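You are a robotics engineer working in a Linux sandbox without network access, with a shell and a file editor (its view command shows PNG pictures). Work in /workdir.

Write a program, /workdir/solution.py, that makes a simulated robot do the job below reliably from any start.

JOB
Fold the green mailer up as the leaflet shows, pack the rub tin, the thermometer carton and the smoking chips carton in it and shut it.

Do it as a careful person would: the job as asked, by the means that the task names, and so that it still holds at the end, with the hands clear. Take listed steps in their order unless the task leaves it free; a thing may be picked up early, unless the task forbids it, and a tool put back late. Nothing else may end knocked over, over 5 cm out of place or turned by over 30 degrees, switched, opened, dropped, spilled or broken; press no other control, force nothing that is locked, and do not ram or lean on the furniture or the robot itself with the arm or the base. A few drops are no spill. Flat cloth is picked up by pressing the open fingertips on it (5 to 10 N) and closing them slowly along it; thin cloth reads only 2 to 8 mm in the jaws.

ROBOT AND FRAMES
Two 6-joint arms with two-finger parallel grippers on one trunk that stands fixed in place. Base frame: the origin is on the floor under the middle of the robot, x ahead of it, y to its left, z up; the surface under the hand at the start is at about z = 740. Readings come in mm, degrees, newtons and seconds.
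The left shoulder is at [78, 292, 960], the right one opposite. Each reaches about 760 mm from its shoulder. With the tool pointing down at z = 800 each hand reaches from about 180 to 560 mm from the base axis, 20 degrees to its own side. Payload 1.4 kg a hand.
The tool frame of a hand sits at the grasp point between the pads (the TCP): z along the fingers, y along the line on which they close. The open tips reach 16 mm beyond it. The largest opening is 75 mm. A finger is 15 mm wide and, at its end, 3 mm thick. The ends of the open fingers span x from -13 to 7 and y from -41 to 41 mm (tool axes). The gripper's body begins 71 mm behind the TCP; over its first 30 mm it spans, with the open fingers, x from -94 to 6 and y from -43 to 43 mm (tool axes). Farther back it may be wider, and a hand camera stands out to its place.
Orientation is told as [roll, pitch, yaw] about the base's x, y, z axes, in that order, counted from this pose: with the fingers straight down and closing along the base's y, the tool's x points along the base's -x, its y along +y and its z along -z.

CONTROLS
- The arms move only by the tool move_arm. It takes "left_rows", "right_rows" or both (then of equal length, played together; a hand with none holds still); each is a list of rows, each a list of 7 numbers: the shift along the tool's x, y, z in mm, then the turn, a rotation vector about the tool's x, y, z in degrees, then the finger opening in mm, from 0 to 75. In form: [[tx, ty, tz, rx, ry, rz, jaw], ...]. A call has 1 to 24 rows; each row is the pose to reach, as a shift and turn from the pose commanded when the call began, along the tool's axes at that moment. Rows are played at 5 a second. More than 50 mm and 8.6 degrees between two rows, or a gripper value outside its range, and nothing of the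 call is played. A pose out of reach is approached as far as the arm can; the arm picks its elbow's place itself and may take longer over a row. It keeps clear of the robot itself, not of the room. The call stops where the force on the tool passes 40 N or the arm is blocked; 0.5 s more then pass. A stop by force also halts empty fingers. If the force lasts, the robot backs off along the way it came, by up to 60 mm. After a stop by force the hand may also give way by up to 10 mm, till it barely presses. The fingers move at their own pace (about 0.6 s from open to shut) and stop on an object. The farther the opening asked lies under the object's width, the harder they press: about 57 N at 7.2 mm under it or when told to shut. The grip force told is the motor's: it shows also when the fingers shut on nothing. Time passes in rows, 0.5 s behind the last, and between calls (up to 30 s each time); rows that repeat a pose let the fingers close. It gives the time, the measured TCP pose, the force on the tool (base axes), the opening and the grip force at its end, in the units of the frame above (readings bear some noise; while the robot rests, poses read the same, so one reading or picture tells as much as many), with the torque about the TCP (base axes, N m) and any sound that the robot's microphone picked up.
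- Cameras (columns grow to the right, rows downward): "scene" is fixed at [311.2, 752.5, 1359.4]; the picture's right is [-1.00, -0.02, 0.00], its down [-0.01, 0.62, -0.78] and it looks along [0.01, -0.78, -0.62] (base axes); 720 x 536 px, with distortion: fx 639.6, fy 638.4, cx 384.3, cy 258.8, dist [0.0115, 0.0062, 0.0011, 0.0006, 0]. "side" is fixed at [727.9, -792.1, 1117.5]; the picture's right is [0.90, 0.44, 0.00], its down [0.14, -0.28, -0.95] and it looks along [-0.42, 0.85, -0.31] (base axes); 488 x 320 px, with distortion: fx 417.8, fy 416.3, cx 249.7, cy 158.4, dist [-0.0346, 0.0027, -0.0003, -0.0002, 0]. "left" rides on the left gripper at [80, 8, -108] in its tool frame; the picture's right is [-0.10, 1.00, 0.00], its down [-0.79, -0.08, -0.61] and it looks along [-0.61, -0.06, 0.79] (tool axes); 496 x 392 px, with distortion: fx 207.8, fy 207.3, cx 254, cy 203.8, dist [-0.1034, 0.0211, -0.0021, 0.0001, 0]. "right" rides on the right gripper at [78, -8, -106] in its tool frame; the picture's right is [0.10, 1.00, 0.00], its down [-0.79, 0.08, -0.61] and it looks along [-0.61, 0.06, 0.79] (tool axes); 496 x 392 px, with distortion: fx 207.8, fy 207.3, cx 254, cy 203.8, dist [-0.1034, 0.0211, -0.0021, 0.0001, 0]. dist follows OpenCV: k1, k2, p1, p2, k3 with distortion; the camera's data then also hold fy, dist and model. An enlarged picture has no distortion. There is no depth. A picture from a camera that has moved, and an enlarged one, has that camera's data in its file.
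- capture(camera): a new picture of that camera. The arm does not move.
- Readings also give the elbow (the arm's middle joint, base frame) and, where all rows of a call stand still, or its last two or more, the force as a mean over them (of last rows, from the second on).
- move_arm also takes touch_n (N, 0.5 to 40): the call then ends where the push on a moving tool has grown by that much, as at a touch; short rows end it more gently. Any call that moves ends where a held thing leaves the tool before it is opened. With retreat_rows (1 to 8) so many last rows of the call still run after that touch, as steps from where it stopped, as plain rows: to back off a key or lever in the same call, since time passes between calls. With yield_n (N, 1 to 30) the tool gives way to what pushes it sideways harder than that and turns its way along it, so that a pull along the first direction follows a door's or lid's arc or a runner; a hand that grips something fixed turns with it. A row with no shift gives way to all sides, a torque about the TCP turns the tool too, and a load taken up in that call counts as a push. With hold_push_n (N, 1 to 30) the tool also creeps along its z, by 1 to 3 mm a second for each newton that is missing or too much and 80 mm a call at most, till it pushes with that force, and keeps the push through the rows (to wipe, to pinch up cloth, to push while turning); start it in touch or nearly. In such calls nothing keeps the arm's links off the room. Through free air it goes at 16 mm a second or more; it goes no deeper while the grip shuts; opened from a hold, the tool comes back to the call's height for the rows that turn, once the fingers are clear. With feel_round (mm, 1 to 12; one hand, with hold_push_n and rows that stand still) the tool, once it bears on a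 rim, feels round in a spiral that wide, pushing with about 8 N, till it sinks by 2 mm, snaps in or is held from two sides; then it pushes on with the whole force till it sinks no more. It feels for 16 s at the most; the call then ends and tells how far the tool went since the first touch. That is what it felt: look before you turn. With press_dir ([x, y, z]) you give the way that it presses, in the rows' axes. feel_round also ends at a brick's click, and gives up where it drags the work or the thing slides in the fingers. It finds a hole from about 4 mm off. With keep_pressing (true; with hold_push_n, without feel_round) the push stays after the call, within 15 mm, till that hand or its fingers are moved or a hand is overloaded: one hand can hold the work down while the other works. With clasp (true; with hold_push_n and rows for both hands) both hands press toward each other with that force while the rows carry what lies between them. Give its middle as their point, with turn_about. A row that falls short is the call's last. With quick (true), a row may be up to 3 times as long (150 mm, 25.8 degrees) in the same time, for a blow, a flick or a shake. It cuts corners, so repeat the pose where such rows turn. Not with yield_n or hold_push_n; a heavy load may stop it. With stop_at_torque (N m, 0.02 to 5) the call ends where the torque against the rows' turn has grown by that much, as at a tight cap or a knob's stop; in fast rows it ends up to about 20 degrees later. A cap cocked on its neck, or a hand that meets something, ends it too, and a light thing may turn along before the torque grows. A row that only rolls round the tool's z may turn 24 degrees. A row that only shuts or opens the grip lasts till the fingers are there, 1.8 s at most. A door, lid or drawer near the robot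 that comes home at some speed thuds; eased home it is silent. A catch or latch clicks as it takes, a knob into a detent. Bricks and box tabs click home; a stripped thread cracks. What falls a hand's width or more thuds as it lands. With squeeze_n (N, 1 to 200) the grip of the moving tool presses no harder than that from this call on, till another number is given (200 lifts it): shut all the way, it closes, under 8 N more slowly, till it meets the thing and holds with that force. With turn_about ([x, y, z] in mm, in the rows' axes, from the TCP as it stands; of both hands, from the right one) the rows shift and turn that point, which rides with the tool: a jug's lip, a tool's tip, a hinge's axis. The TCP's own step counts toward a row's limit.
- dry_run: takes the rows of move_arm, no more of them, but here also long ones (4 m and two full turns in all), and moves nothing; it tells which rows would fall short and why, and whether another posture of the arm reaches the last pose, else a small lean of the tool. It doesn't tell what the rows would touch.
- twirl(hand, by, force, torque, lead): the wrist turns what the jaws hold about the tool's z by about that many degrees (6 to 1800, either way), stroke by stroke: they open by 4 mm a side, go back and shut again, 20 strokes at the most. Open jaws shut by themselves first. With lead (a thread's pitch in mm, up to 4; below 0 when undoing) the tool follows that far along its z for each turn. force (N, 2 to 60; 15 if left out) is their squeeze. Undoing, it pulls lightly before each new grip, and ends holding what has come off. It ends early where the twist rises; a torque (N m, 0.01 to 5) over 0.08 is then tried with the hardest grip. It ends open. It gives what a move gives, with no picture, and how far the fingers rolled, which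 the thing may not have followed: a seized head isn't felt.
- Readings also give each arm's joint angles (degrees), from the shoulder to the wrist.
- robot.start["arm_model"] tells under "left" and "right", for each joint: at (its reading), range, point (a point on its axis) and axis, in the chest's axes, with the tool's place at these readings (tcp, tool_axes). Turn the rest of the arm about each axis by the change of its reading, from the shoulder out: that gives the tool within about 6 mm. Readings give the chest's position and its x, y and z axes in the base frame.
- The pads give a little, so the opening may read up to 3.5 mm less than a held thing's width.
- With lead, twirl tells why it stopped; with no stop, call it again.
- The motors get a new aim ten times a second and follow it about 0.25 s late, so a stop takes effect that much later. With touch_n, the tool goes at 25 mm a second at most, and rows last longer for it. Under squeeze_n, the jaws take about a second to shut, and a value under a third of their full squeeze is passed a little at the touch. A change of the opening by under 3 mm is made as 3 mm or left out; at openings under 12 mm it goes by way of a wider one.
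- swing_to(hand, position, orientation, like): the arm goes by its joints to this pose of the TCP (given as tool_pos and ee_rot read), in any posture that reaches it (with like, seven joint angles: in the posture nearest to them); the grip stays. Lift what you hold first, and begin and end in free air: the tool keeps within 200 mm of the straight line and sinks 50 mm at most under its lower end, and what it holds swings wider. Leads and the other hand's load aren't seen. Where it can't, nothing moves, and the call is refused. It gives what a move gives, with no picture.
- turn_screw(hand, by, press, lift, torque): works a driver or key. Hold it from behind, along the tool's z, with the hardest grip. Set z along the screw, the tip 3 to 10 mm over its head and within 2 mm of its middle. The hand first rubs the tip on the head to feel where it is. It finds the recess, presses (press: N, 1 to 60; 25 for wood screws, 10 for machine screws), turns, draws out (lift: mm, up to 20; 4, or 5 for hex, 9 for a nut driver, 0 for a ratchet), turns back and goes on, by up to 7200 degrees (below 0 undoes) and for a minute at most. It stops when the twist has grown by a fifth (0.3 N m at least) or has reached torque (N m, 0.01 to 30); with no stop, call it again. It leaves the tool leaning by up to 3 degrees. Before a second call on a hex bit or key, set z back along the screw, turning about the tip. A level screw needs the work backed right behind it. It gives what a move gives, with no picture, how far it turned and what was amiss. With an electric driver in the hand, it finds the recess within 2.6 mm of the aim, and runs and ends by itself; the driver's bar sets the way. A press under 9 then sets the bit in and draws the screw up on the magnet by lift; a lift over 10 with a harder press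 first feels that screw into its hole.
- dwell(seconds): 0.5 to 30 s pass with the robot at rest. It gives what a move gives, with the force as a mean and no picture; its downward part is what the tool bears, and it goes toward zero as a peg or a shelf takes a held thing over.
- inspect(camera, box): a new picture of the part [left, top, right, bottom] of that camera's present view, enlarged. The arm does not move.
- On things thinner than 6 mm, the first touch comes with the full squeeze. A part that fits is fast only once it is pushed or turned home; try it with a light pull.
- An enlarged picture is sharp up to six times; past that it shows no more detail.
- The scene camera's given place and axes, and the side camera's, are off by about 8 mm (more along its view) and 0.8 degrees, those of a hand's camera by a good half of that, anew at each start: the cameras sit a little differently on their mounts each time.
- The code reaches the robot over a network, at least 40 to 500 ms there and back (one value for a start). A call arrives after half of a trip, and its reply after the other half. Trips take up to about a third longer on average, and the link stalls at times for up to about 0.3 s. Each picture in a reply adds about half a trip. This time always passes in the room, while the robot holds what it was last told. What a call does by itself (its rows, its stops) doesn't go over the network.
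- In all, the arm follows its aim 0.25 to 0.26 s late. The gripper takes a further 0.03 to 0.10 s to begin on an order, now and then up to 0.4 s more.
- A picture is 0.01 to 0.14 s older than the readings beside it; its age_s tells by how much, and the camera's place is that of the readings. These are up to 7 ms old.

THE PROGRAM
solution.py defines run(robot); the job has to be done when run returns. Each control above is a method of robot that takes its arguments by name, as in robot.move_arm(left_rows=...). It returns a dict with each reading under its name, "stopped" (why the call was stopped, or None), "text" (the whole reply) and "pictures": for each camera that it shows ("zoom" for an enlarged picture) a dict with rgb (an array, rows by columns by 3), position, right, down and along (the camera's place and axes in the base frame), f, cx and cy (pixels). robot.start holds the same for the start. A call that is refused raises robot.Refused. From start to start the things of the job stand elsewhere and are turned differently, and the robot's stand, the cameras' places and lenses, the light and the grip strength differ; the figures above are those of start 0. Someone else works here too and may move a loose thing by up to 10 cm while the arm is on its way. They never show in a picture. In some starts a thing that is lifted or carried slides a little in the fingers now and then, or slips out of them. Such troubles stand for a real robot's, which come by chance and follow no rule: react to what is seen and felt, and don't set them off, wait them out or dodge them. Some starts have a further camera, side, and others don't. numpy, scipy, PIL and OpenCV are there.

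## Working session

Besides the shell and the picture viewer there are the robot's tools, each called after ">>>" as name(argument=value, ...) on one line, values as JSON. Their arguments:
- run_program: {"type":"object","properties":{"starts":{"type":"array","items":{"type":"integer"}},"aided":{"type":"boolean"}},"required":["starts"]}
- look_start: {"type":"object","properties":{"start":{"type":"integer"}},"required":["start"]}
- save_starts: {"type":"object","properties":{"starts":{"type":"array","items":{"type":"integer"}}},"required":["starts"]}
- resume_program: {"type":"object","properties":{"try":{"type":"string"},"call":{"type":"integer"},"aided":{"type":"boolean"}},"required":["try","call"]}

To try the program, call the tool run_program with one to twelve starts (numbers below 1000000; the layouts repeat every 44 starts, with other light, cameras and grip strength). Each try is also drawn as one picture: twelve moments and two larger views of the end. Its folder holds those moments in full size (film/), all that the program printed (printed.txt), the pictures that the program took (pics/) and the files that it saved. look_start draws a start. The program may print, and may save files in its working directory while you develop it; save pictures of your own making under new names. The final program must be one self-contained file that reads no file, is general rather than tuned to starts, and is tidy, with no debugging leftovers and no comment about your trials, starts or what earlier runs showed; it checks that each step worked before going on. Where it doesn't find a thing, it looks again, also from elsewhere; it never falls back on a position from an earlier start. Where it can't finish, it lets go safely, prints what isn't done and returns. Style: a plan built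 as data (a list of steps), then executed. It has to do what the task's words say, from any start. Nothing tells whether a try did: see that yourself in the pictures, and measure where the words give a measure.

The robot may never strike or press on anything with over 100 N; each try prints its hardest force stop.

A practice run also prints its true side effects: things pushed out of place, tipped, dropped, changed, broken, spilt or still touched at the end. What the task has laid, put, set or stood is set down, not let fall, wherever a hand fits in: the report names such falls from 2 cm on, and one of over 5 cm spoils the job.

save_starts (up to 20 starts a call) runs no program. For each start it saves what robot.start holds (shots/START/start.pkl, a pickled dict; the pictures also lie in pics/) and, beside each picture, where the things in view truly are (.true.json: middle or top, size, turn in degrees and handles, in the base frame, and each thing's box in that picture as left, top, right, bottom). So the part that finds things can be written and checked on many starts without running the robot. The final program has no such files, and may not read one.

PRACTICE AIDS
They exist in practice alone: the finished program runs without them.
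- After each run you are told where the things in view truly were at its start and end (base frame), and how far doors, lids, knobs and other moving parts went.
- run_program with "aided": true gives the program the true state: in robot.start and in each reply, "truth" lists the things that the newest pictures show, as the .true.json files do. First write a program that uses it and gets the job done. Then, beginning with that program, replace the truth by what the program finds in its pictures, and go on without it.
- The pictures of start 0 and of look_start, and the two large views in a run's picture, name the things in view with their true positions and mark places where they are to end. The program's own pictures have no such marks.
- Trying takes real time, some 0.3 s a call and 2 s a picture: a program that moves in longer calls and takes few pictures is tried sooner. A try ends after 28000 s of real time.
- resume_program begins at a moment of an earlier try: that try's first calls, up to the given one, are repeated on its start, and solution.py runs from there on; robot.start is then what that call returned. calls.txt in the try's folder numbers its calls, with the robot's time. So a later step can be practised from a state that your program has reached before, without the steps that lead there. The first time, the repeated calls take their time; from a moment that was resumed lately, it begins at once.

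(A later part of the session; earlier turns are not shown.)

>>> run_program(starts=[16,23,0,5,12,38], aided=true)

```text
start 16: the program ran to its end; ended at 873 s after 545 calls; force stops 0; side effects: none; picture: runs/061_start16/film.png
truly, at the start (base frame, mm): green mailer middle [384.0, 6.0, 741.0], turned -92.0 degrees; rub tin middle [377.0, 312.0, 748.0], turned 58.0 degrees; green mailer inside top [388.0, 6.0, 743.0], turned -92.0 degrees; thermometer carton middle [599.0, -280.0, 748.0], turned 98.0 degrees; smoking chips carton middle [612.0, 310.0, 748.0], turned -140.0 degrees; green mailer left wall top middle [391.0, 174.0, 741.0], turned to -0.0 degrees (shut 90.0, open 0.0); green mailer left outer wall middle [389.0, 135.0, 741.0], turned to -0.0 degrees (shut 90.0, open 0.0); green mailer left inner wall middle [393.0, 212.0, 741.0], turned to -0.0 degrees (shut 90.0, open 0.0); green mailer left front ear middle [303.0, 123.0, 741.0], turned to -0.0 degrees (shut 90.0, open 0.0); green mailer right front ear middle [294.0, -103.0, 741.0], turned to -0.0 degrees (shut 90.0, open 0.0); green mailer left back ear middle [474.0, 116.0, 741.0], turned to 0.0 degrees (shut 90.0, open 0.0); green mailer front wall middle [297.0, 10.0, 741.0], turned to 0.0 degrees (shut 90.0, open 0.0); green mailer right outer wall middle [379.0, -122.0, 741.0], turned to -0.0 degrees (shut 90.0, open 0.0); green mailer right wall top middle [377.0, -161.0, 741.0], turned to -0.0 degrees (shut 90.0, open 0.0); green mailer back wall middle [471.0, 3.0, 741.0], turned to -0.0 degrees (shut 90.0, open 0.0); green mailer right inner wall middle [376.0, -199.0, 741.0], turned to -0.0 degrees (shut 90.0, open 0.0)
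truly, at the end (base frame, mm): green mailer middle [421.0, 1.0, 741.0], turned -91.0 degrees; rub tin middle [349.0, 377.0, 748.0], turned 90.0 degrees; green mailer inside top [425.0, 0.0, 743.0], turned -91.0 degrees; thermometer carton middle [424.0, 47.0, 791.0], turned -86.0 degrees; smoking chips carton middle [612.0, 310.0, 748.0], turned -140.0 degrees; green mailer right wall top middle [420.0, -90.0, 813.0], turned to 79.0 degrees (shut 90.0, open 0.0); green mailer left wall top middle [422.0, 91.0, 813.0], turned to 78.9 degrees (shut 90.0, open 0.0); green mailer right lid wing middle [498.0, -97.0, 861.0], turned to 55.0 degrees (shut 90.0, open 0.0); green mailer left front ear middle [393.0, 91.0, 776.0], turned to 89.5 degrees (shut 90.0, open 0.0); green mailer right outer wall middle [420.0, -93.0, 777.0], turned to 89.7 degrees (shut 90.0, open 0.0); green mailer right inner wall middle [420.0, -86.0, 779.0], turned to 100.3 degrees (shut 90.0, open 0.0); green mailer left outer wall middle [422.0, 94.0, 777.0], turned to 89.7 degrees (shut 90.0, open 0.0); green mailer left inner wall middle [422.0, 87.0, 779.0], turned to 100.4 degrees (shut 90.0, open 0.0); green mailer left lid wing middle [520.0, 107.0, 852.0], turned to 0.6 degrees (shut 90.0, open 0.0); green mailer right back ear middle [464.0, -90.0, 782.0], turned to 89.4 degrees (shut 90.0, open 0.0); green mailer left back ear middle [466.0, 90.0, 782.0], turned to 89.3 degrees (shut 90.0, open 0.0)
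truly, parts that move: green mailer left wall top turns from 90 (shut) to 0 (open) degrees: -0 at the start, -0.3 to 86.5 on the way, 78.9 at the end; green mailer left outer wall turns from 90 (shut) to 0 (open) degrees: -0 at the start, -1.7 to 90.4 on the way, 89.7 at the end; green mailer left inner wall turns from 90 (shut) to 0 (open) degrees: -0 at the start, -0 to 104.4 on the way, 100.4 at the end; green mailer left front ear turns from 90 (shut) to 0 (open) degrees: -0 at the start, -63.8 to 165.8 on the way, 89.5 at the end; green mailer right front ear turns from 90 (shut) to 0 (open) degrees: -0 at the start, -63.8 to 162.7 on the way, 89.5 at the end; green mailer left back ear turns from 90 (shut) to 0 (open) degrees: 0 at the start, -47.2 to 167.4 on the way, 89.3 at the end; green mailer front wall turns from 90 (shut) to 0 (open) degrees: 0 at the start, -0.4 to 159.2 on the way, 90 at the end; green mailer right outer wall turns from 90 (shut) to 0 (open) degrees: -0 at the start, -0.3 to 90.4 on the way, 89.7 at the end

start 23: the program ran to its end; ended at 1188 s after 601 calls; force stops 0; side effects: none; picture: runs/061_start23/film.png
truly, at the start (base frame, mm): green mailer middle [471.0, -160.0, 741.0], turned 88.0 degrees; rub tin middle [510.0, 183.0, 748.0], turned -180.0 degrees; green mailer inside top [467.0, -160.0, 743.0], turned 88.0 degrees; thermometer carton middle [344.0, -421.0, 748.0], turned 145.0 degrees; smoking chips carton middle [377.0, 250.0, 748.0], turned -25.0 degrees; green mailer back wall middle [384.0, -158.0, 741.0], turned to -0.0 degrees (shut 90.0, open 0.0); green mailer lid middle [299.0, -155.0, 741.0], turned to -0.0 degrees (shut 90.0, open 0.0); green mailer left lid wing middle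 [296.0, -263.0, 741.0], turned to 0.0 degrees (shut 90.0, open 0.0); green mailer left back ear middle [382.0, -270.0, 741.0], turned to 0.0 degrees (shut 90.0, open 0.0); green mailer tuck flap middle [217.0, -152.0, 741.0], turned to -0.0 degrees (shut 90.0, open 0.0); green mailer right lid wing middle [303.0, -47.0, 741.0], turned to 0.0 degrees (shut 90.0, open 0.0); green mailer right back ear middle [389.0, -45.0, 741.0], turned to 0.0 degrees (shut 90.0, open 0.0); green mailer left outer wall middle [467.0, -289.0, 741.0], turned to -0.0 degrees (shut 90.0, open 0.0); green mailer right inner wall middle [478.0, 45.0, 741.0], turned to -0.0 degrees (shut 90.0, open 0.0); green mailer right wall top middle [477.0, 7.0, 741.0], turned to -0.0 degrees (shut 90.0, open 0.0); green mailer left wall top middle [466.0, -328.0, 741.0], turned to -0.0 degrees (shut 90.0, open 0.0)
truly, at the end (base frame, mm): green mailer middle [429.0, -4.0, 741.0], turned -92.0 degrees; rub tin middle [471.0, 394.0, 748.0], turned 179.0 degrees; green mailer inside top [433.0, -4.0, 743.0], turned -92.0 degrees; thermometer carton middle [344.0, -421.0, 748.0], turned 145.0 degrees; smoking chips carton middle [365.0, 370.0, 748.0], turned -91.0 degrees; green mailer right lid wing middle [500.0, -102.0, 862.0], turned to 57.7 degrees (shut 90.0, open 0.0); green mailer left lid wing middle [526.0, 102.0, 854.0], turned to 0.5 degrees (shut 90.0, open 0.0); green mailer right wall top middle [426.0, -94.0, 814.0], turned to 73.8 degrees (shut 90.0, open 0.0); green mailer left front ear middle [402.0, 87.0, 776.0], turned to 90.5 degrees (shut 90.0, open 0.0); green mailer right outer wall middle [426.0, -97.0, 777.0], turned to 89.8 degrees (shut 90.0, open 0.0); green mailer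 right inner wall middle [426.0, -90.0, 780.0], turned to 105.4 degrees (shut 90.0, open 0.0); green mailer right front ear middle [397.0, -93.0, 776.0], turned to 89.5 degrees (shut 90.0, open 0.0); green mailer tuck flap middle [553.0, -7.0, 930.0], turned to -1.2 degrees (shut 90.0, open 0.0); green mailer left back ear middle [474.0, 86.0, 781.0], turned to 87.9 degrees (shut 90.0, open 0.0); green mailer right back ear middle [468.0, -95.0, 781.0], turned to 89.4 degrees (shut 90.0, open 0.0); green mailer left inner wall middle [434.0, 202.0, 742.0], turned to 0.2 degrees (shut 90.0, open 0.0)
truly, parts that move: green mailer back wall turns from 90 (shut) to 0 (open) degrees: -0 at the start, -0 to 152.6 on the way, 69 at the end; green mailer lid turns from 90 (shut) to 0 (open) degrees: -0 at the start, -0 to 9 on the way, 0.1 at the end; green mailer left lid wing turns from 90 (shut) to 0 (open) degrees: 0 at the start, 0 to 0.6 on the way, 0.5 at the end; green mailer left back ear turns from 90 (shut) to 0 (open) degrees: 0 at the start, -42.8 to 166.5 on the way, 87.9 at the end; green mailer tuck flap turns from 90 (shut) to 0 (open) degrees: -0 at the start, -4.2 to 1 on the way, -1.2 at the end; green mailer right lid wing turns from 90 (shut) to 0 (open) degrees: 0 at the start, 0 to 57.9 on the way, 57.7 at the end; green mailer right back ear turns from 90 (shut) to 0 (open) degrees: 0 at the start, -42.8 to 170.9 on the way, 89.4 at the end; green mailer left outer wall turns from 90 (shut) to 0 (open) degrees: -0 at the start, -2.3 to 8.3 on the way, 0.5 at the end

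start 0: the program ran to its end; ended at 1013 s after 529 calls; force stops 0; side effects: none; picture: runs/061_start0/film.png
truly, at the start (base frame, mm): green mailer middle [237.0, -20.0, 741.0], turned -95.0 degrees; rub tin middle [345.0, 331.0, 748.0], turned 16.0 degrees; green mailer inside top [241.0, -20.0, 743.0], turned -95.0 degrees; thermometer carton middle [254.0, -349.0, 748.0], turned 124.0 degrees; smoking chips carton middle [482.0, 179.0, 748.0], turned 145.0 degrees; green mailer right back ear middle [313.0, -140.0, 741.0], turned to 0.0 degrees (shut 90.0, open 0.0); green mailer right outer wall middle [226.0, -148.0, 741.0], turned to -0.0 degrees (shut 90.0, open 0.0); green mailer right wall top middle [223.0, -187.0, 741.0], turned to -0.0 degrees (shut 90.0, open 0.0); green mailer right lid wing middle [399.0, -142.0, 741.0], turned to 0.0 degrees (shut 90.0, open 0.0); green mailer left inner wall middle [255.0, 185.0, 741.0], turned to -0.0 degrees (shut 90.0, open 0.0); green mailer left wall top middle [252.0, 147.0, 741.0], turned to -0.0 degrees (shut 90.0, open 0.0); green mailer back wall middle [324.0, -27.0, 741.0], turned to -0.0 degrees (shut 90.0, open 0.0); green mailer right inner wall middle [219.0, -225.0, 741.0], turned to -0.0 degrees (shut 90.0, open 0.0); green mailer left outer wall middle [248.0, 109.0, 741.0], turned to -0.0 degrees (shut 90.0, open 0.0); green mailer left back ear middle [332.0, 85.0, 741.0], turned to 0.0 degrees (shut 90.0, open 0.0); green mailer lid middle [409.0, -35.0, 741.0], turned to -0.0 degrees (shut 90.0, open 0.0)
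truly, at the end (base frame, mm): green mailer middle [425.0, 5.0, 741.0], turned -91.0 degrees; rub tin middle [344.0, 384.0, 748.0], turned 91.0 degrees; green mailer inside top [429.0, 5.0, 743.0], turned -91.0 degrees; thermometer carton middle [254.0, -349.0, 748.0], turned 124.0 degrees; smoking chips carton middle [462.0, 407.0, 748.0], turned -179.0 degrees; green mailer left lid wing middle [479.0, 112.0, 862.0], turned to 0.0 degrees (shut 90.0, open 0.0); green mailer right lid wing middle [453.0, -90.0, 862.0], turned to 61.4 degrees (shut 90.0, open 0.0); green mailer tuck flap middle [479.0, 4.0, 944.0], turned to -0.8 degrees (shut 90.0, open 0.0); green mailer right wall top middle [422.0, -119.0, 809.0], turned to 27.7 degrees (shut 90.0, open 0.0); green mailer right inner wall middle [423.0, -85.0, 814.0], turned to 84.6 degrees (shut 90.0, open 0.0); green mailer lid middle [477.0, 4.0, 862.0], turned to -1.1 degrees (shut 90.0, open 0.0); green mailer left front ear middle [398.0, 96.0, 776.0], turned to 87.5 degrees (shut 90.0, open 0.0); green mailer right outer wall middle [423.0, -104.0, 774.0], turned to 64.0 degrees (shut 90.0, open 0.0); green mailer right front ear middle [394.0, -85.0, 776.0], turned to 89.0 degrees (shut 90.0, open 0.0); green mailer left back ear middle [455.0, 95.0, 776.0], turned to 87.6 degrees (shut 90.0, open 0.0); green mailer right back ear middle [452.0, -82.0, 776.0], turned to 99.4 degrees (shut 90.0, open 0.0)
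truly, parts that move: green mailer right back ear turns from 90 (shut) to 0 (open) degrees: 0 at the start, -66.5 to 170.4 on the way, 99.4 at the end; green mailer right outer wall turns from 90 (shut) to 0 (open) degrees: -0 at the start, -0.3 to 91 on the way, 64 at the end; green mailer right wall top turns from 90 (shut) to 0 (open) degrees: -0 at the start, -0.3 to 78.6 on the way, 27.7 at the end; green mailer right lid wing turns from 90 (shut) to 0 (open) degrees: 0 at the start, 0 to 79.4 on the way, 61.4 at the end; green mailer left inner wall turns from 90 (shut) to 0 (open) degrees: -0 at the start, -0 to 1.7 on the way, 0.2 at the end; green mailer left wall top turns from 90 (shut) to 0 (open) degrees: -0 at the start, -0.3 to 1.9 on the way, -0.2 at the end; green mailer back wall turns from 90 (shut) to 0 (open) degrees: -0 at the start, -0 to 158.4 on the way, 90 at the end; green mailer right inner wall turns from 90 (shut) to 0 (open) degrees: -0 at the start, -0 to 115 on the way, 84.6 at the end

start 5: the program ran to its end; ended at 839 s after 465 calls; force stops 0; side effects: none; picture: runs/061_start5/film.png
truly, at the start (base frame, mm): green mailer middle [408.0, -20.0, 741.0], turned -106.0 degrees; rub tin middle [326.0, 375.0, 748.0], turned 74.0 degrees; green mailer inside top [412.0, -21.0, 743.0], turned -106.0 degrees; thermometer carton middle [567.0, -343.0, 748.0], turned -48.0 degrees; smoking chips carton middle [638.0, 296.0, 748.0], turned 67.0 degrees; green mailer left front ear middle [358.0, 113.0, 741.0], turned to -0.0 degrees (shut 90.0, open 0.0); green mailer left inner wall middle [466.0, 178.0, 741.0], turned to -0.0 degrees (shut 90.0, open 0.0); green mailer left wall top middle [455.0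, 141.0, 741.0], turned to -0.0 degrees (shut 90.0, open 0.0); green mailer left outer wall middle [444.0, 104.0, 741.0], turned to -0.0 degrees (shut 90.0, open 0.0); green mailer right front ear middle [294.0, -104.0, 741.0], turned to -0.0 degrees (shut 90.0, open 0.0); green mailer front wall middle [325.0, 5.0, 741.0], turned to 0.0 degrees (shut 90.0, open 0.0); green mailer right outer wall middle [372.0, -143.0, 741.0], turned to -0.0 degrees (shut 90.0, open 0.0); green mailer right wall top middle [361.0, -181.0, 741.0], turned to -0.0 degrees (shut 90.0, open 0.0); green mailer right inner wall middle [350.0, -217.0, 741.0], turned to -0.0 degrees (shut 90.0, open 0.0); green mailer left back ear middle [522.0, 64.0, 741.0], turned to 0.0 degrees (shut 90.0, open 0.0); green mailer right back ear middle [458.0, -152.0, 741.0], turned to 0.0 degrees (shut 90.0, open 0.0)
truly, at the end (base frame, mm): green mailer middle [433.0, 3.0, 741.0], turned -91.0 degrees; rub tin middle [326.0, 375.0, 748.0], turned 74.0 degrees; green mailer inside top [437.0, 3.0, 743.0], turned -91.0 degrees; thermometer carton middle [394.0, -397.0, 748.0], turned 1.0 degrees; smoking chips carton middle [638.0, 296.0, 748.0], turned 67.0 degrees; green mailer right lid wing middle [483.0, -93.0, 864.0], turned to 58.0 degrees (shut 90.0, open 0.0); green mailer left lid wing middle [507.0, 111.0, 860.0], turned to 0.1 degrees (shut 90.0, open 0.0); green mailer right inner wall middle [432.0, -93.0, 821.0], turned to 69.6 degrees (shut 90.0, open 0.0); green mailer right wall top middle [432.0, -126.0, 806.0], turned to 32.3 degrees (shut 90.0, open 0.0); green mailer tuck flap middle [521.0, 2.0, 941.0], turned to -1.2 degrees (shut 90.0, open 0.0); green mailer left front ear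 middle [405.0, 94.0, 776.0], turned to 88.5 degrees (shut 90.0, open 0.0); green mailer right outer wall middle [432.0, -108.0, 772.0], turned to 59.4 degrees (shut 90.0, open 0.0); green mailer right front ear middle [403.0, -87.0, 776.0], turned to 87.7 degrees (shut 90.0, open 0.0); green mailer left back ear middle [469.0, 94.0, 779.0], turned to 87.6 degrees (shut 90.0, open 0.0); green mailer lid middle [506.0, 3.0, 861.0], turned to -0.9 degrees (shut 90.0, open 0.0); green mailer right back ear middle [467.0, -85.0, 779.0], turned to 95.4 degrees (shut 90.0, open 0.0)
truly, parts that move: green mailer left front ear turns from 90 (shut) to 0 (open) degrees: -0 at the start, -58.5 to 162.3 on the way, 88.5 at the end; green mailer left inner wall turns from 90 (shut) to 0 (open) degrees: -0 at the start, -0 to 1.7 on the way, 0.2 at the end; green mailer left wall top turns from 90 (shut) to 0 (open) degrees: -0 at the start, -0.3 to 1.9 on the way, -0 at the end; green mailer left outer wall turns from 90 (shut) to 0 (open) degrees: -0 at the start, -2.1 to 8.3 on the way, 0.2 at the end; green mailer right front ear turns from 90 (shut) to 0 (open) degrees: -0 at the start, -58.5 to 162.1 on the way, 87.7 at the end; green mailer front wall turns from 90 (shut) to 0 (open) degrees: 0 at the start, -0.3 to 156.9 on the way, 89.3 at the end; green mailer right outer wall turns from 90 (shut) to 0 (open) degrees: -0 at the start, -0.3 to 91.1 on the way, 59.4 at the end; green mailer right wall top turns from 90 (shut) to 0 (open) degrees: -0 at the start, -0.1 to 71.9 on the way, 32.3 at the end

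start 12: the program ran to its end; ended at 917 s after 535 calls; force stops 0; side effects: none; picture: runs/061_start12/film.png
truly, at the start (base frame, mm): green mailer middle [333.0, 211.0, 741.0], turned -126.0 degrees; rub tin middle [553.0, 440.0, 748.0], turned 155.0 degrees; green mailer inside top [336.0, 209.0, 743.0], turned -126.0 degrees; thermometer carton middle [495.0, -204.0, 748.0], turned -110.0 degrees; smoking chips carton middle [253.0, 457.0, 748.0], turned 98.0 degrees; green mailer left front ear middle [330.0, 353.0, 741.0], turned to -0.0 degrees (shut 90.0, open 0.0); green mailer right wall top middle [235.0, 75.0, 741.0], turned to -0.0 degrees (shut 90.0, open 0.0); green mailer right inner wall middle [213.0, 45.0, 741.0], turned to -0.0 degrees (shut 90.0, open 0.0); green mailer right outer wall middle [258.0, 107.0, 741.0], turned to -0.0 degrees (shut 90.0, open 0.0); green mailer right back ear middle [336.0, 70.0, 741.0], turned to 0.0 degrees (shut 90.0, open 0.0); green mailer left outer wall middle [409.0, 316.0, 741.0], turned to -0.0 degrees (shut 90.0, open 0.0); green mailer left wall top middle [432.0, 347.0, 741.0], turned to -0.0 degrees (shut 90.0, open 0.0); green mailer left inner wall middle [454.0, 378.0, 741.0], turned to -0.0 degrees (shut 90.0, open 0.0); green mailer front wall middle [263.0, 262.0, 741.0], turned to 0.0 degrees (shut 90.0, open 0.0); green mailer right front ear middle [198.0, 170.0, 741.0], turned to -0.0 degrees (shut 90.0, open 0.0); green mailer right lid wing middle [409.0, 23.0, 741.0], turned to 0.0 degrees (shut 90.0, open 0.0)
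truly, at the end (base frame, mm): green mailer middle [417.0, 1.0, 741.0], turned -96.0 degrees; rub tin middle [553.0, 440.0, 748.0], turned 155.0 degrees; green mailer inside top [421.0, 1.0, 743.0], turned -96.0 degrees; thermometer carton middle [382.0, -400.0, 748.0], turned -180.0 degrees; smoking chips carton middle [253.0, 457.0, 748.0], turned 98.0 degrees; green mailer right lid wing middle [481.0, -102.0, 861.0], turned to 58.5 degrees (shut 90.0, open 0.0); green mailer left lid wing middle [523.0, 98.0, 853.0], turned to 0.6 degrees (shut 90.0, open 0.0); green mailer right wall top middle [407.0, -88.0, 814.0], turned to 70.5 degrees (shut 90.0, open 0.0); green mailer tuck flap middle [542.0, -13.0, 930.0], turned to -1.0 degrees (shut 90.0, open 0.0); green mailer left front ear middle [398.0, 95.0, 775.0], turned to 87.5 degrees (shut 90.0, open 0.0); green mailer right inner wall middle [407.0, -85.0, 780.0], turned to 109.5 degrees (shut 90.0, open 0.0); green mailer right outer wall middle [407.0, -92.0, 777.0], turned to 90.0 degrees (shut 90.0, open 0.0); green mailer right front ear middle [379.0, -85.0, 775.0], turned to 89.5 degrees (shut 90.0, open 0.0); green mailer left back ear middle [469.0, 87.0, 781.0], turned to 86.7 degrees (shut 90.0, open 0.0); green mailer left inner wall middle [439.0, 206.0, 742.0], turned to 0.2 degrees (shut 90.0, open 0.0); green mailer left wall top middle [435.0, 168.0, 742.0], turned to -0.2 degrees (shut 90.0, open 0.0)
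truly, parts that move: green mailer left front ear turns from 90 (shut) to 0 (open) degrees: -0 at the start, -55.4 to 160.7 on the way, 87.5 at the end; green mailer right wall top turns from 90 (shut) to 0 (open) degrees: -0 at the start, -0.1 to 79.1 on the way, 70.5 at the end; green mailer right inner wall turns from 90 (shut) to 0 (open) degrees: -0 at the start, -0 to 111.8 on the way, 109.5 at the end; green mailer right outer wall turns from 90 (shut) to 0 (open) degrees: -0 at the start, -0.4 to 90.4 on the way, 90 at the end; green mailer right back ear turns from 90 (shut) to 0 (open) degrees: 0 at the start, -54.9 to 169.6 on the way, 129.9 at the end; green mailer left outer wall turns from 90 (shut) to 0 (open) degrees: -0 at the start, -3.8 to 7.6 on the way, 0.5 at the end; green mailer left wall top turns from 90 (shut) to 0 (open) degrees: -0 at the start, -0.3 to 2.2 on the way, -0.2 at the end; green mailer left inner wall turns from 90 (shut) to 0 (open) degrees: -0 at the start, -0 to 2.8 on the way, 0.2 at the end

start 38: the program ran to its end; ended at 1070 s after 523 calls; force stops 0; side effects: none; picture: runs/061_start38/film.png
truly, at the start (base frame, mm): green mailer middle [402.0, -108.0, 741.0], turned -91.0 degrees; rub tin middle [432.0, 202.0, 748.0], turned -108.0 degrees; green mailer inside top [406.0, -108.0, 743.0], turned -91.0 degrees; thermometer carton middle [522.0, -451.0, 748.0], turned 39.0 degrees; smoking chips carton middle [603.0, 112.0, 748.0], turned 31.0 degrees; green mailer right front ear middle [314.0, -218.0, 741.0], turned to -0.0 degrees (shut 90.0, open 0.0); green mailer right outer wall middle [399.0, -237.0, 741.0], turned to -0.0 degrees (shut 90.0, open 0.0); green mailer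 right wall top middle [398.0, -275.0, 741.0], turned to -0.0 degrees (shut 90.0, open 0.0); green mailer right inner wall middle [397.0, -313.0, 741.0], turned to -0.0 degrees (shut 90.0, open 0.0); green mailer front wall middle [316.0, -105.0, 741.0], turned to -0.0 degrees (shut 90.0, open 0.0); green mailer right back ear middle [485.0, -222.0, 741.0], turned to 0.0 degrees (shut 90.0, open 0.0); green mailer back wall middle [489.0, -110.0, 741.0], turned to -0.0 degrees (shut 90.0, open 0.0); green mailer left front ear middle [320.0, 7.0, 741.0], turned to -0.0 degrees (shut 90.0, open 0.0); green mailer right lid wing middle [571.0, -220.0, 741.0], turned to 0.0 degrees (shut 90.0, open 0.0); green mailer left outer wall middle [405.0, 21.0, 741.0], turned to -0.0 degrees (shut 90.0, open 0.0); control knob middle [595.0, 488.0, 756.0], turned -65.0 degrees
truly, at the end (base frame, mm): green mailer middle [433.0, -2.0, 741.0], turned -94.0 degrees; rub tin middle [359.0, 380.0, 748.0], turned -90.0 degrees; green mailer inside top [437.0, -2.0, 743.0], turned -94.0 degrees; thermometer carton middle [522.0, -451.0, 748.0], turned 39.0 degrees; smoking chips carton middle [605.0, 373.0, 748.0], turned -45.0 degrees; green mailer right lid wing middle [499.0, -101.0, 862.0], turned to 62.0 degrees (shut 90.0, open 0.0); green mailer left lid wing middle [535.0, 99.0, 854.0], turned to 0.5 degrees (shut 90.0, open 0.0); green mailer right wall top middle [426.0, -92.0, 813.0], turned to 75.7 degrees (shut 90.0, open 0.0); green mailer left front ear middle [410.0, 91.0, 776.0], turned to 86.6 degrees (shut 90.0, open 0.0); green mailer tuck flap middle [558.0, -11.0, 930.0], turned to -0.7 degrees (shut 90.0, open 0.0); green mailer right outer wall middle [426.0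, -95.0, 777.0], turned to 89.7 degrees (shut 90.0, open 0.0); green mailer right inner wall middle [426.0, -88.0, 780.0], turned to 103.5 degrees (shut 90.0, open 0.0); green mailer right front ear middle [397.0, -90.0, 776.0], turned to 89.5 degrees (shut 90.0, open 0.0); green mailer left back ear middle [482.0, 85.0, 781.0], turned to 89.0 degrees (shut 90.0, open 0.0); green mailer right back ear middle [469.0, -95.0, 781.0], turned to 89.5 degrees (shut 90.0, open 0.0); green mailer left inner wall middle [448.0, 203.0, 742.0], turned to 0.1 degrees (shut 90.0, open 0.0)
truly, parts that move: green mailer right front ear turns from 90 (shut) to 0 (open) degrees: -0 at the start, -34 to 158.4 on the way, 89.5 at the end; green mailer right outer wall turns from 90 (shut) to 0 (open) degrees: -0 at the start, -0.2 to 90.4 on the way, 89.7 at the end; green mailer right wall top turns from 90 (shut) to 0 (open) degrees: -0 at the start, -0.1 to 81.9 on the way, 75.7 at the end; green mailer right inner wall turns from 90 (shut) to 0 (open) degrees: -0 at the start, -0 to 107.9 on the way, 103.5 at the end; green mailer front wall turns from 90 (shut) to 0 (open) degrees: -0 at the start, -0 to 150.3 on the way, 89.2 at the end; green mailer right back ear turns from 90 (shut) to 0 (open) degrees: 0 at the start, -51.7 to 172 on the way, 89.5 at the end; green mailer back wall turns from 90 (shut) to 0 (open) degrees: -0 at the start, -0.1 to 154.3 on the way, 68.7 at the end; green mailer left front ear turns from 90 (shut) to 0 (open) degrees: -0 at the start, -34.3 to 161.6 on the way, 86.6 at the end
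```

```bash
cd /workdir; for s in 16 23 0; do echo "=== $s"; awk '/^## 12 /,0' runs/061_start$s/log.txt | cut -c1-175 | grep -v tilted | head -75; done
```

```text
=== 16
## 12 fold the right ears in t=458.1 {}
  look lr 513/68 e 8,-2,0 d 0,-1,2 0,1,2 fw=95 bw=91 l=-2 {}
  STOP stopped in row 7 (left hand): the arm was blocked (forearm on something outside); the commanded pose is now the measured one
  TROUBLE stopped in row 7 (left hand): the arm was blocked (forearm on something outside); the commanded pose is now the measured one {}
## 12r fold the right ears in t=470.6 {}
  look lr 525/78 e 8,-1,0 d 0,0,1 0,0,2 fw=94 bw=91 l=-2 {}
  look r 271/11 e 4,-2,0 d -1,0,1 bw=88 l=-2 rbe=-27 rfe=-35 {x=440 y=1 fw=88 bw=86}
  ear r 59,53,28 e 6,4,-2 F 1,-1,2 w0 {bw=76 rbe=171}
  ear r 57,-43,24 e 4,0,4 F 3,0,1 w0 {rfe=163 rbe=89}
  look r 267/7 e 7,-1,0 d 0,0,2 bw=78 l=-3 rbe=87 rfe=86 {rfe=89}
## 13 fold the left ears in t=526.6 {y=-1 fw=90}
  look lr 570/34 e 8,-1,-1 d 0,0,1 0,0,2 fw=88 bw=78 l=-2 {}
  look l 284/10 e 6,-1,-1 d -1,0,1 bw=78 l=-1 lbe=-25 lfe=-35 {x=431 y=1 fw=88}
  ear l -59,53,30 e -5,4,0 F -1,-1,2 w0 {lbe=167 bw=67}
  ear l -58,-46,20 e -5,-3,0 F -4,1,1 w0 {lfe=166 lbe=87}
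  look l 246/16 e 6,-2,-1 d 0,0,1 bw=70 l=-2 lbe=87 lfe=86!90 {lfe=90}
## 14 straighten the back wall t=583.7 {}
  look lrs 963/21 e 8,-2,0 d 1,1,1 -1,0,1 -1,-2,2 fw=89 bw=68 l=1 {}
  nudged r 65,42,195 e 13,38,5 F 2,9,0 w0 {x=421 y=-2 yaw=-94 bw=93 tf=-4 l=3}
  look lrs 732/16 e 8,-1,-1 d 0,0,2 0,0,1 -1,-1,0 fw=88 bw=92 l=3 {y=1 yaw=-90 tf=-1 l=1}
## 15 roll the right side over t=618.6 {}
  look lrs 739/36 e 8,-1,-1 d 0,0,2 0,0,1 -1,0,0 fw=89 bw=92 l=3 row=-1 rwt=2 riw=2 {}
  look r 216/5 e 8,-2,0 d 0,0,1 fw=90 bw=91 row=-1 rwt=2 riw=2 {y=-1 fw=90 bw=91}
  tipped r 268,0,13 e 3,0,1 F 0,0,0 w0 {tilt=8 low=8}
  roll 3 r 131,-5,122 e 4,0,0 F 0,0,0 w13 {tilt=0 low=1 row=66 rwt=7 bw=79 riw=6 rlw=37}
  roll 7 r 45,-5,61 e 3,0,-1 F 0,0,0 w54 {row=90 rwt=90 bw=67 riw=22 rlw=55}
  STOP stopped in row 11 (right hand): the held thing left the tool; the commanded pose is now the measured one
  roll 10 r 84,-8,17 e -2,-3,-2 F 0,0,0 w13 {rwt=77 riw=103}
  seat 12 r 84,-9,15 e 0,-1,-2 F 0,1,12 w12 {}
   >> heard: click
  seat 20 r 85,-12,12 e 1,-4,-5 F 3,0,20 w11 {rwt=80 riw=101}
## 16 roll the left side over t=682.5 {}
  look lrs 477/130 e 8,-1,0 d 0,0,1 0,0,1 -1,0,0 fw=89 bw=95!67 l=4 low=-1 lwt=1 liw=1 {}
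  look l 209/88 e 8,-1,0 d 0,0,1 fw=90 bw=97!67 low=-2 lwt=1 liw=1 {}
  tipped l -269,-1,13 e -4,-1,1 F 0,-2,0 w0 {tilt=8}
  roll 3 l -123,-6,124 e 4,-1,2 F 0,-2,0 w13 {tilt=0 lwt=8 low=69 liw=7}
  roll 7 l -44,-8,59 e -2,-3,-3 F 0,-2,0 w54 {lwt=86 low=90 liw=29 lbe=90}
  STOP stopped in row 11 (left hand): the held thing left the tool; the commanded pose is now the measured one
  roll 10 l -85,-9,17 e 0,-4,-2 F 0,-2,0 w13 {lwt=76 liw=104}
  seat 12 l -84,-11,14 e 1,-2,-2 F 1,1,11 w12 {}
   >> heard: click
  seat 20 l -85,-12,11 e 0,-3,-5 F -2,0,20 w11 {lwt=80 liw=101}
## 17 pack the thermometer carton t=744.2 {}
  look lrss 798/94 e 8,-1,0 d 0,0,0 0,0,1 0,0,0 0,0,-2 bw=97!67 l=4 tf=0 {}
  near the 1.7 5,-5,0 {}
  gripped r 404,-45,5 e 1,0,2 F 0,1,0 w41 {the=442,-403,748,178,0}
  look lr 254/143 e 12,-1,2 d 1,0,0 -1,0,0 bw=95!67 l=2 {the=399,-75,841,-92,3}
  down r 5,3,16 e -1,-2,6 F 2,-3,5 w41 {y=1 the=424,47,791,-85,41}
  near the None None {}
  near the None None {}
  TROUBLE the thermometer carton does not lie in the box {}
## 17r pack the thermometer carton t=797.8 {}
  look lrss 875/148 e 7,-2,0 d 0,0,0 1,0,0 -1,0,0 -1,0,-2 bw=91!67 l=-8!-0 tf=0 {}
  near the None None {}
  near the None None {}
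  TROUBLE not found: thermometer carton {}
## 17rr pack the thermometer carton t=821.4 {}
  look lrss 882/91 e 6,-2,0 d 1,1,0 0,0,0 -1,0,-1 -2,-1,-2 bw=90!67 l=-9!-0 tf=0 {}
  near the None None {}
  near the None None {}
  TROUBLE not found: thermometer carton {}
## 17rrr pack the thermometer carton t=847.0 {}
  look lrss 877/73 e 8,-2,1 d 1,1,0 -1,-1,0 1,0,0 0,0,-2 bw=88!67 l=-10!-0 tf=0 {}
  near the None None {}
  near the None None {}
  TROUBLE not found: thermometer carton {}
FAILED pack the thermometer carton {x=421 yaw=-91 lwt=79 low=90 liw=100 lfe=90 rfe=90 lbe=89 fw=90 row=90 rwt=79 bw=67 riw=100 rbe=89 rlw=55}
=== 23
## 12 fold the right ears in t=760.0 {}
  look lr 728/41 e 2,6,1 d 0,0,2 0,0,0 fw=99 bw=88 l=0 {}
  look r 328/5 e 0,6,1 d -1,0,0 bw=87 l=-0 rbe=-24 rfe=-44 {x=443 y=-11 yaw=-89 fw=90}
  ear r 58,54,30 e 5,4,0 F 1,-1,2 w0 {bw=75 rbe=171}
  ear r 59,-41,22 e 6,2,2 F 3,0,1 w0 {rbe=90 rfe=158}
  look r 287/12 e 0,7,1 d 0,0,0 bw=75 l=-0 rbe=87 rfe=85!89 {rfe=89}
## 13 fold the left ears in t=826.3 {}
  look lr 602/30 e 1,7,1 d 0,0,1 0,0,0 fw=90 bw=75 l=1 {}
  look l 275/19 e 0,7,1 d 0,0,1 bw=76 l=0 lbe=-26 lfe=-45 {x=435 y=-7 yaw=-91}
  ear l -59,54,30 e -6,5,0 F -1,-1,2 w0 {bw=66 lbe=166}
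  ear l -56,-46,21 e -3,-3,1 F -3,2,1 w0 {lbe=88 lfe=164}
  look l 269/20 e 0,6,1 d 0,0,1 bw=69 l=-1 lbe=87 lfe=86!91 {lfe=91}
## 14 straighten the back wall t=891.3 {bw=68}
  look lrs 1006/45 e 1,5,1 d 1,1,1 -1,0,1 -1,-2,1 fw=88 bw=68 l=1 {}
  nudged r 66,39,195 e 14,35,4 F 3,7,0 w0 {x=427 y=-12 yaw=-95 bw=93 tf=-4}
  look lrs 898/18 e 1,7,1 d 1,0,2 0,0,0 -2,0,-1 fw=89 bw=90 l=4 {x=431 y=-9 yaw=-92 tf=-1}
## 15 roll the right side over t=929.7 {}
  look lrs 859/36 e 2,6,1 d 0,0,2 0,0,0 -2,0,0 fw=89 bw=90 l=5 row=-0 rwt=1 riw=2 {}
  look r 262/6 e 0,6,1 d 0,0,0 fw=89 bw=89 row=-1 rwt=1 riw=1 {bw=90}
  tipped r 267,1,13 e 2,1,1 F 0,2,0 w0 {tilt=8 low=8}
  roll 3 r 131,-7,120 e 4,-2,-2 F 0,2,0 w13 {tilt=0 bw=81 rlw=34 low=1 riw=6 rwt=7 row=65}
  roll 7 r 43,-6,59 e 2,-1,-2 F 0,2,0 w54 {y=-7 bw=67 rlw=58 riw=27 rwt=86 row=90}
  roll 10 r 82,-7,23 e -4,-2,4 F 0,2,0 w14 {x=433 riw=109 rwt=69 rfe=91}
  seat 12 r 83,-9,20 e 1,-2,-3 F 3,-1,12 w11 {riw=105 rwt=75}
  seat 20 r 84,-12,14 e 2,-4,-8 F 3,1,19 w10 {}
  seat 28 r 88,-17,8 e 6,-10,-14 F 3,0,26 w10 {riw=103 rwt=77}
  TROUBLE the right side did not lock {x=431 y=-9 rfe=90}
## 15r roll the right side over t=1023.2 {}
  look lrs 601/150 e 1,5,0 d 1,1,2 1,-1,0 -4,-1,-1 fw=89 bw=90!68 l=5!0 row=82!90 rwt=63!77 riw=50!102 {}
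  look r 209/53 e 3,7,-1 d 0,0,0 fw=89 bw=91!69 row=82!90 rwt=63!77 riw=50!102 {x=429 y=-11}
  roll 8 r 62,-17,24 e 9,-12,-13 F 0,0,1 w39 {}
  roll 9 r 74,-11,17 e 4,-6,-7 F 0,0,1 w25 {}
  STOP stopped in row 11 (right hand): the held thing left the tool; the commanded pose is now the measured one
  roll 10 r 84,-7,16 e -1,-2,-4 F 0,0,1 w14 {x=431 y=-8 riw=106 rwt=74}
  seat 12 r 84,-8,14 e 0,-1,-1 F 2,0,11 w13 {}
  seat 20 r 85,-11,12 e 1,-4,-4 F 3,3,19 w12 {}
  STOP stopped in row 4 (right hand): the arm was blocked; the commanded pose is now the measured one
  TROUBLE stopped in row 4 (right hand): the arm was blocked; the commanded pose is now the measured one {}
## 15rr roll the right side over t=1096.0 {x=425 yaw=-95 bw=69 fw=88}
  look lrs 469/127 e 4,6,1 d 0,0,2 1,0,0 -3,0,0 fw=93!88 bw=83!69 l=3 row=73!90 rwt=67!74 riw=53!105 {}
  look r 143/41 e 0,7,1 d 0,0,1 fw=90 bw=84!69 row=73!90 rwt=67!74 riw=53!105 {x=429 y=-5 yaw=-91 fw=90}
  roll 8 r 65,-16,23 e 9,-11,-12 F 0,-2,-1 w36 {}
  roll 9 r 76,-10,17 e 4,-5,-7 F 0,-2,-1 w26 {}
  STOP stopped in row 11 (right hand): the held thing left the tool; the commanded pose is now the measured one
  roll 10 r 87,-8,16 e 1,-3,-3 F 0,-2,-1 w13 {x=431 riw=111 rwt=69}
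  seat 12 r 87,-8,14 e 0,-1,-2 F 2,0,13 w12 {riw=108 rwt=72}
  seat 20 r 88,-11,7 e 1,-3,-9 F 4,2,19 w11 {riw=107 rwt=73}
  seat 28 r 90,-17,0 e 3,-9,-15 F 4,1,25 w10 {}
  TROUBLE the right side did not lock {x=429}
FAILED roll the right side over {x=429 y=-4 yaw=-92 bw=69 lbe=88 rlw=58 rbe=89 riw=105 rwt=74 lfe=90 row=90 fw=90 rfe=90}
=== 0
## 12 fold the right ears in t=565.4 {}
  look lr 563/113 e 3,-5,-1 d 1,-1,1 -1,1,0 fw=95 bw=92 l=2 {}
  STOP stopped in row 7 (left hand): the arm was blocked (forearm on something outside); the commanded pose is now the measured one
  TROUBLE stopped in row 7 (left hand): the arm was blocked (forearm on something outside); the commanded pose is now the measured one {}
## 12r fold the right ears in t=580.3 {}
  look lr 589/113 e 2,-4,-1 d 0,0,0 0,0,0 fw=95 bw=91 l=2 {}
  look r 270/11 e 1,-5,-2 d -1,0,1 bw=89 l=3 rbe=-32!-36 rfe=-30 {x=434 bw=90 fw=89}
  ear r 61,51,26 e 8,2,-4 F 1,-1,0 w0 {rbe=170 bw=78}
  ear r 59,-43,22 e 6,0,2 F 3,1,1 w0 {y=2 rbe=93 rfe=162}
  look r 290/10 e 2,-4,-1 d 0,0,0 bw=79 l=1 rbe=87!93 rfe=85!89 {rfe=89}
## 13 fold the left ears in t=644.2 {}
  look lr 565/32 e 3,-5,-1 d 0,0,0 0,0,0 fw=92 bw=79 l=1 {}
  look l 303/8 e 3,-4,-2 d 0,0,0 bw=80 l=-0 lbe=-37 lfe=-31 {}
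  ear l -60,53,29 e -7,4,-1 F -1,-1,2 w0 {bw=68 lbe=162}
  ear l -61,-43,21 e -8,0,1 F -4,3,1 w0 {bw=70 lbe=88 lfe=159}
  look l 267/19 e 2,-6,-2 d 0,0,0 bw=71 l=-1 lbe=87 lfe=85 {lfe=88}
## 14 straighten the back wall t=706.2 {}
  look lrs 975/28 e 3,-7,-1 d 1,0,0 0,0,0 -2,-1,1 fw=89 bw=70 l=1 {}
  nudged r 65,40,197 e 13,37,6 F 2,9,0 w0 {x=421 y=-2 yaw=-93 bw=93 l=3 tf=-3}
  look lrs 814/15 e 3,-4,-2 d 1,0,1 0,1,0 -2,0,0 fw=89 bw=92 l=2 {x=424 y=2 yaw=-89 l=1 tf=-1}
## 15 roll the right side over t=744.3 {}
  look lrs 756/21 e 2,-6,-2 d 1,0,1 0,0,1 -2,-1,0 fw=89 bw=92 l=2 row=-0 rwt=1 riw=2 {}
  look r 246/10 e 4,-5,-2 d 0,0,0 fw=89 bw=92 row=-0 rwt=1 riw=2 {x=421 y=0}
  tipped r 267,1,14 e 2,1,2 F 0,2,0 w0 {tilt=8 low=8}
  roll 3 r 133,-3,121 e 6,2,-1 F 0,2,0 w13 {tilt=0 row=65 rwt=7 rlw=33 bw=82 riw=6 low=1}
  roll 7 r 42,-7,60 e 0,-2,-2 F 0,2,0 w54 {y=2 row=90 rwt=79 rlw=62 bw=70 riw=37}
  STOP stopped in row 11 (right hand): the held thing left the tool; the commanded pose is now the measured one
  roll 10 r 81,-7,21 e -4,-2,2 F 0,2,0 w13 {rbe=91 rwt=69 riw=110 rfe=91}
  seat 12 r 79,-8,20 e -3,-1,-1 F 3,-1,14 w10 {x=423 rwt=65 riw=115}
  seat 20 r 79,-11,17 e -2,-4,-4 F 4,-1,21 w9 {}
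  seat 28 r 81,-16,11 e -1,-8,-10 F 4,-3,27 w9 {}
  TROUBLE the right side did not lock {y=0 rbe=84 row=52 rwt=43 riw=69 rfe=89}
## 15r roll the right side over t=835.8 {}
  look lrs 629/119 e 3,-6,-2 d 1,0,0 -1,0,0 -1,0,0 fw=89 bw=94!71 l=2 row=68!52 rwt=58!43 riw=50!69 {}
  look r 224/51 e 7,-5,-2 d 0,0,0 fw=89 bw=93!72 row=68!51 rwt=58!43 riw=50!69 {x=420 y=-2 bw=72}
  roll 8 r 46,-8,60 e -6,-3,20 F 0,0,0 w50 {rbe=167 row=90 rwt=1 rlw=72 bw=84 riw=112 rfe=96}
  roll 9 r 51,-4,59 e -18,1,34 F 0,0,0 w50 {x=423 y=0 yaw=-87 rwt=5 rlw=77 riw=108 rfe=113}
  roll 10 r 60,-3,58 e -26,2,39 F 0,0,0 w50 {rwt=9 rlw=79 riw=105 rfe=116}
  seat 12 r 58,-4,60 e -2,-1,2 F 1,-1,15 w51 {rwt=12 riw=102 rfe=108}
  seat 20 r 59,-7,57 e -1,-4,-1 F 2,-2,22 w51 {rfe=107}
  seat 28 r 59,-12,51 e 0,-9,-7 F 2,-2,29 w50 {rwt=7 rlw=77 riw=106 rfe=112}
  TROUBLE the right side did not lock {y=-3 yaw=-90 rbe=99 row=62 rwt=23 rlw=56 bw=80 riw=76 l=-1 rfe=89}
## 15rr roll the right side over t=925.6 {}
  look lrs 627/90 e 3,-5,-1 d 1,1,0 -1,-1,0 -1,0,0 fw=89 bw=92!80 l=3!-1 row=66!62 rwt=60!23 riw=50!76 {}
  look r 234/42 e 7,-3,-4 d 0,0,0 fw=89 bw=92!80 row=65!62 rwt=60!23 riw=50!76 {y=2}
  roll 8 r 51,-3,66 e -2,2,28 F 0,0,1 w52 {x=430 y=7 yaw=-87 rbe=161 row=83 rwt=-0 rlw=65 riw=111}
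  roll 9 r 56,-1,64 e -13,4,39 F 0,0,1 w53 {rwt=3 rlw=71 riw=108}
  roll 10 r 64,-2,61 e -21,3,42 F 0,0,1 w53 {rbe=158 row=85 rlw=78 l=-4}
  seat 12 r 63,-1,66 e -1,1,5 F 2,-3,16 w54 {rbe=154 rwt=11 riw=100}
  seat 20 r 65,-5,62 e 1,-3,1 F 2,-3,23 w52 {rbe=150}
  seat 28 r 67,-9,56 e 3,-7,-5 F 2,-3,30 w45 {rbe=143 rwt=6 riw=106}
  TROUBLE the right side did not lock {x=425 y=5 yaw=-91 rbe=99 row=64 rwt=28 rlw=61 bw=90 riw=85 l=-1}
FAILED roll the right side over {x=425 y=5 yaw=-91 rbe=99 row=64 rwt=28 rlw=61 bw=90 riw=85 lbe=88 lfe=88 rfe=89 fw=90}
```

```bash
cd /workdir && grep -n "the=" runs/061_start16/log.txt | cut -c1-200; grep -n "forearm\|tilted" runs/061_start*/log.txt | cut -c1-120; awk '$2>452 && $2<476' runs/061_start16/calls.txt | cut -c1-200;  awk '$2>744 && $2<790' runs/061_start16/calls.txt | cut -c1-120; ls runs/061_start16/pics | tail -5; for s in 5 12 38; do grep -c TROUBLE runs/061_start$s/log.txt; grep TROUBLE runs/061_start$s/log.txt | cut -c1-150; done
```

```text
1:## 0 find the mailer t=0.0 {x=384 y=6 yaw=-92 the=599,-280,748,98,0 smo=612,310,748,-140,0 rub=377,312,748,58,0}
23:  drag 5/4 0 4 r 287,177,19 e -2,1,1 F 0,0,0 w0 {the=551,-281,748,98,0}
27:  down r 405,9,7 e -1,-2,0 F 0,0,3 w41 {the=388,-400,748,-180,1}
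121:  gripped r 404,-45,5 e 1,0,2 F 0,1,0 w41 {the=442,-403,748,178,0}
122:  look lr 254/143 e 12,-1,2 d 1,0,0 -1,0,0 bw=95!67 l=2 {the=399,-75,841,-92,3}
123:  down r 5,3,16 e -1,-2,6 F 2,-3,5 w41 {y=1 the=424,47,791,-85,41}
runs/061_start0/log.txt:80:  STOP stopped in row 7 (left hand): the arm was blocked (forearm on something outside); the 
runs/061_start0/log.txt:81:  TROUBLE stopped in row 7 (left hand): the arm was blocked (forearm on something outside); t
runs/061_start0/log.txt:85:  tilted right 2 148,111,37
runs/061_start0/log.txt:111:  tilted left 2 -191,-39,271
runs/061_start0/log.txt:122:  tilted left 2 -191,-40,270
runs/061_start0/log.txt:133:  tilted left 4 -191,-40,270
runs/061_start12/log.txt:85:  tilted right 4 144,113,39
runs/061_start12/log.txt:111:  tilted left 4 -191,-38,270
runs/061_start12/log.txt:112:  tilted right 2 191,-38,270
runs/061_start12/log.txt:123:  tilted left 6 -191,-39,270
runs/061_start12/log.txt:134:  tilted left 6 -193,-40,269
runs/061_start16/log.txt:76:  STOP stopped in row 7 (left hand): the arm was blocked (forearm on something outside); the
runs/061_start16/log.txt:77:  TROUBLE stopped in row 7 (left hand): the arm was blocked (forearm on something outside); 
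runs/061_start16/log.txt:78:  tilted right 2 191,-40,272
runs/061_start16/log.txt:82:  tilted right 4 153,106,37
runs/061_start16/log.txt:127:  tilted left 2 -193,-35,270
runs/061_start16/log.txt:128:  tilted right 2 191,-36,267
runs/061_start16/log.txt:133:  tilted left 10 -229,-135,250
runs/061_start16/log.txt:134:  tilted right 8 231,-129,250
runs/061_start16/log.txt:140:  tilted left 10 -230,-134,250
runs/061_start16/log.txt:141:  tilted right 8 230,-129,250
runs/061_start16/log.txt:147:  tilted left 10 -231,-133,250
runs/061_start16/log.txt:148:  tilted right 8 229,-133,250
runs/061_start23/log.txt:88:  tilted right 4 155,103,36
runs/061_start23/log.txt:113:  tilted right 2 192,-39,270
runs/061_start23/log.txt:136:  tilted right 2 192,-39,269
runs/061_start38/log.txt:108:  tilted left 2 -190,-41,271
runs/061_start38/log.txt:121:  tilted left 2 -190,-40,270
runs/061_start38/log.txt:134:  tilted left 2 -189,-38,270
runs/061_start5/log.txt:71:  tilted right 6 142,114,39
runs/061_start5/log.txt:96:  tilted left 2 -191,-38,271
runs/061_start5/log.txt:107:  tilted left 2 -192,-39,270
runs/061_start5/log.txt:118:  tilted left 2 -192,-39,271
297 455.0 s move_arm
298 455.9 s move_arm
299 458.1 s move_arm
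300 459.7 s move_arm
301 459.8 s capture
302 459.9 s capture
303 462.4 s move_arm
304 463.5 s move_arm
305 464.9 s move_arm
306 466.5 s move_arm
307 467.7 s move_arm
308 469.1 s move_arm
309 470.6 s move_arm
310 472.8 s move_arm
311 472.9 s capture
312 473.0 s capture
313 475.5 s move_arm
436 744.2 s move_arm
437 745.8 s move_arm
438 745.9 s capture
439 746.0 s capture
440 746.1 s capture
441 746.3 s capture
442 750.7 s move_arm
443 750.8 s capture
444 752.2 s move_arm
445 753.4 s move_arm
446 754.6 s move_arm
447 755.8 s move_arm
448 759.1 s move_arm
449 760.7 s move_arm
450 761.9 s move_arm
451 767.3 s move_arm
452 768.1 s move_arm
453 768.2 s capture
454 768.3 s capture
455 770.5 s move_arm
456 771.7 s move_arm
457 772.9 s move_arm
458 774.5 s move_arm
459 776.3 s move_arm
460 777.6 s move_arm
461 779.4 s move_arm
462 781.2 s move_arm
463 781.3 s capture
464 784.0 s move_arm
465 786.8 s move_arm
466 786.8 s capture
467 789.5 s move_arm
582_right.png
583_scene.json
583_scene.png
584_side.json
584_side.png
3
  TROUBLE the right side did not lock {rfe=88 row=51 rwt=39 riw=67 rbe=86}
  TROUBLE the right side did not lock {x=438 y=6 yaw=-90 rfe=86 fw=88 row=51 rwt=39 riw=67 rbe=135}
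  TROUBLE the right side did not lock {y=3 yaw=-91 rfe=88 row=59 rwt=32 riw=70 rbe=156 rlw=58 bw=80 l=-1}
4
  TROUBLE right hand out of reach, approached as far as the arm can: row 7 (row 7: the arm would meet the robot's body; short by 11.0 mm and 2.0 degre
  TROUBLE the right side did not lock {}
  TROUBLE the right side did not lock {x=418 yaw=-95 fw=89}
  TROUBLE the right side did not lock {yaw=-96}
3
  TROUBLE the right side did not lock {}
  TROUBLE the right side did not lock {y=-6 yaw=-93}
  TROUBLE the right side did not lock {x=433 y=-2 yaw=-94}
```

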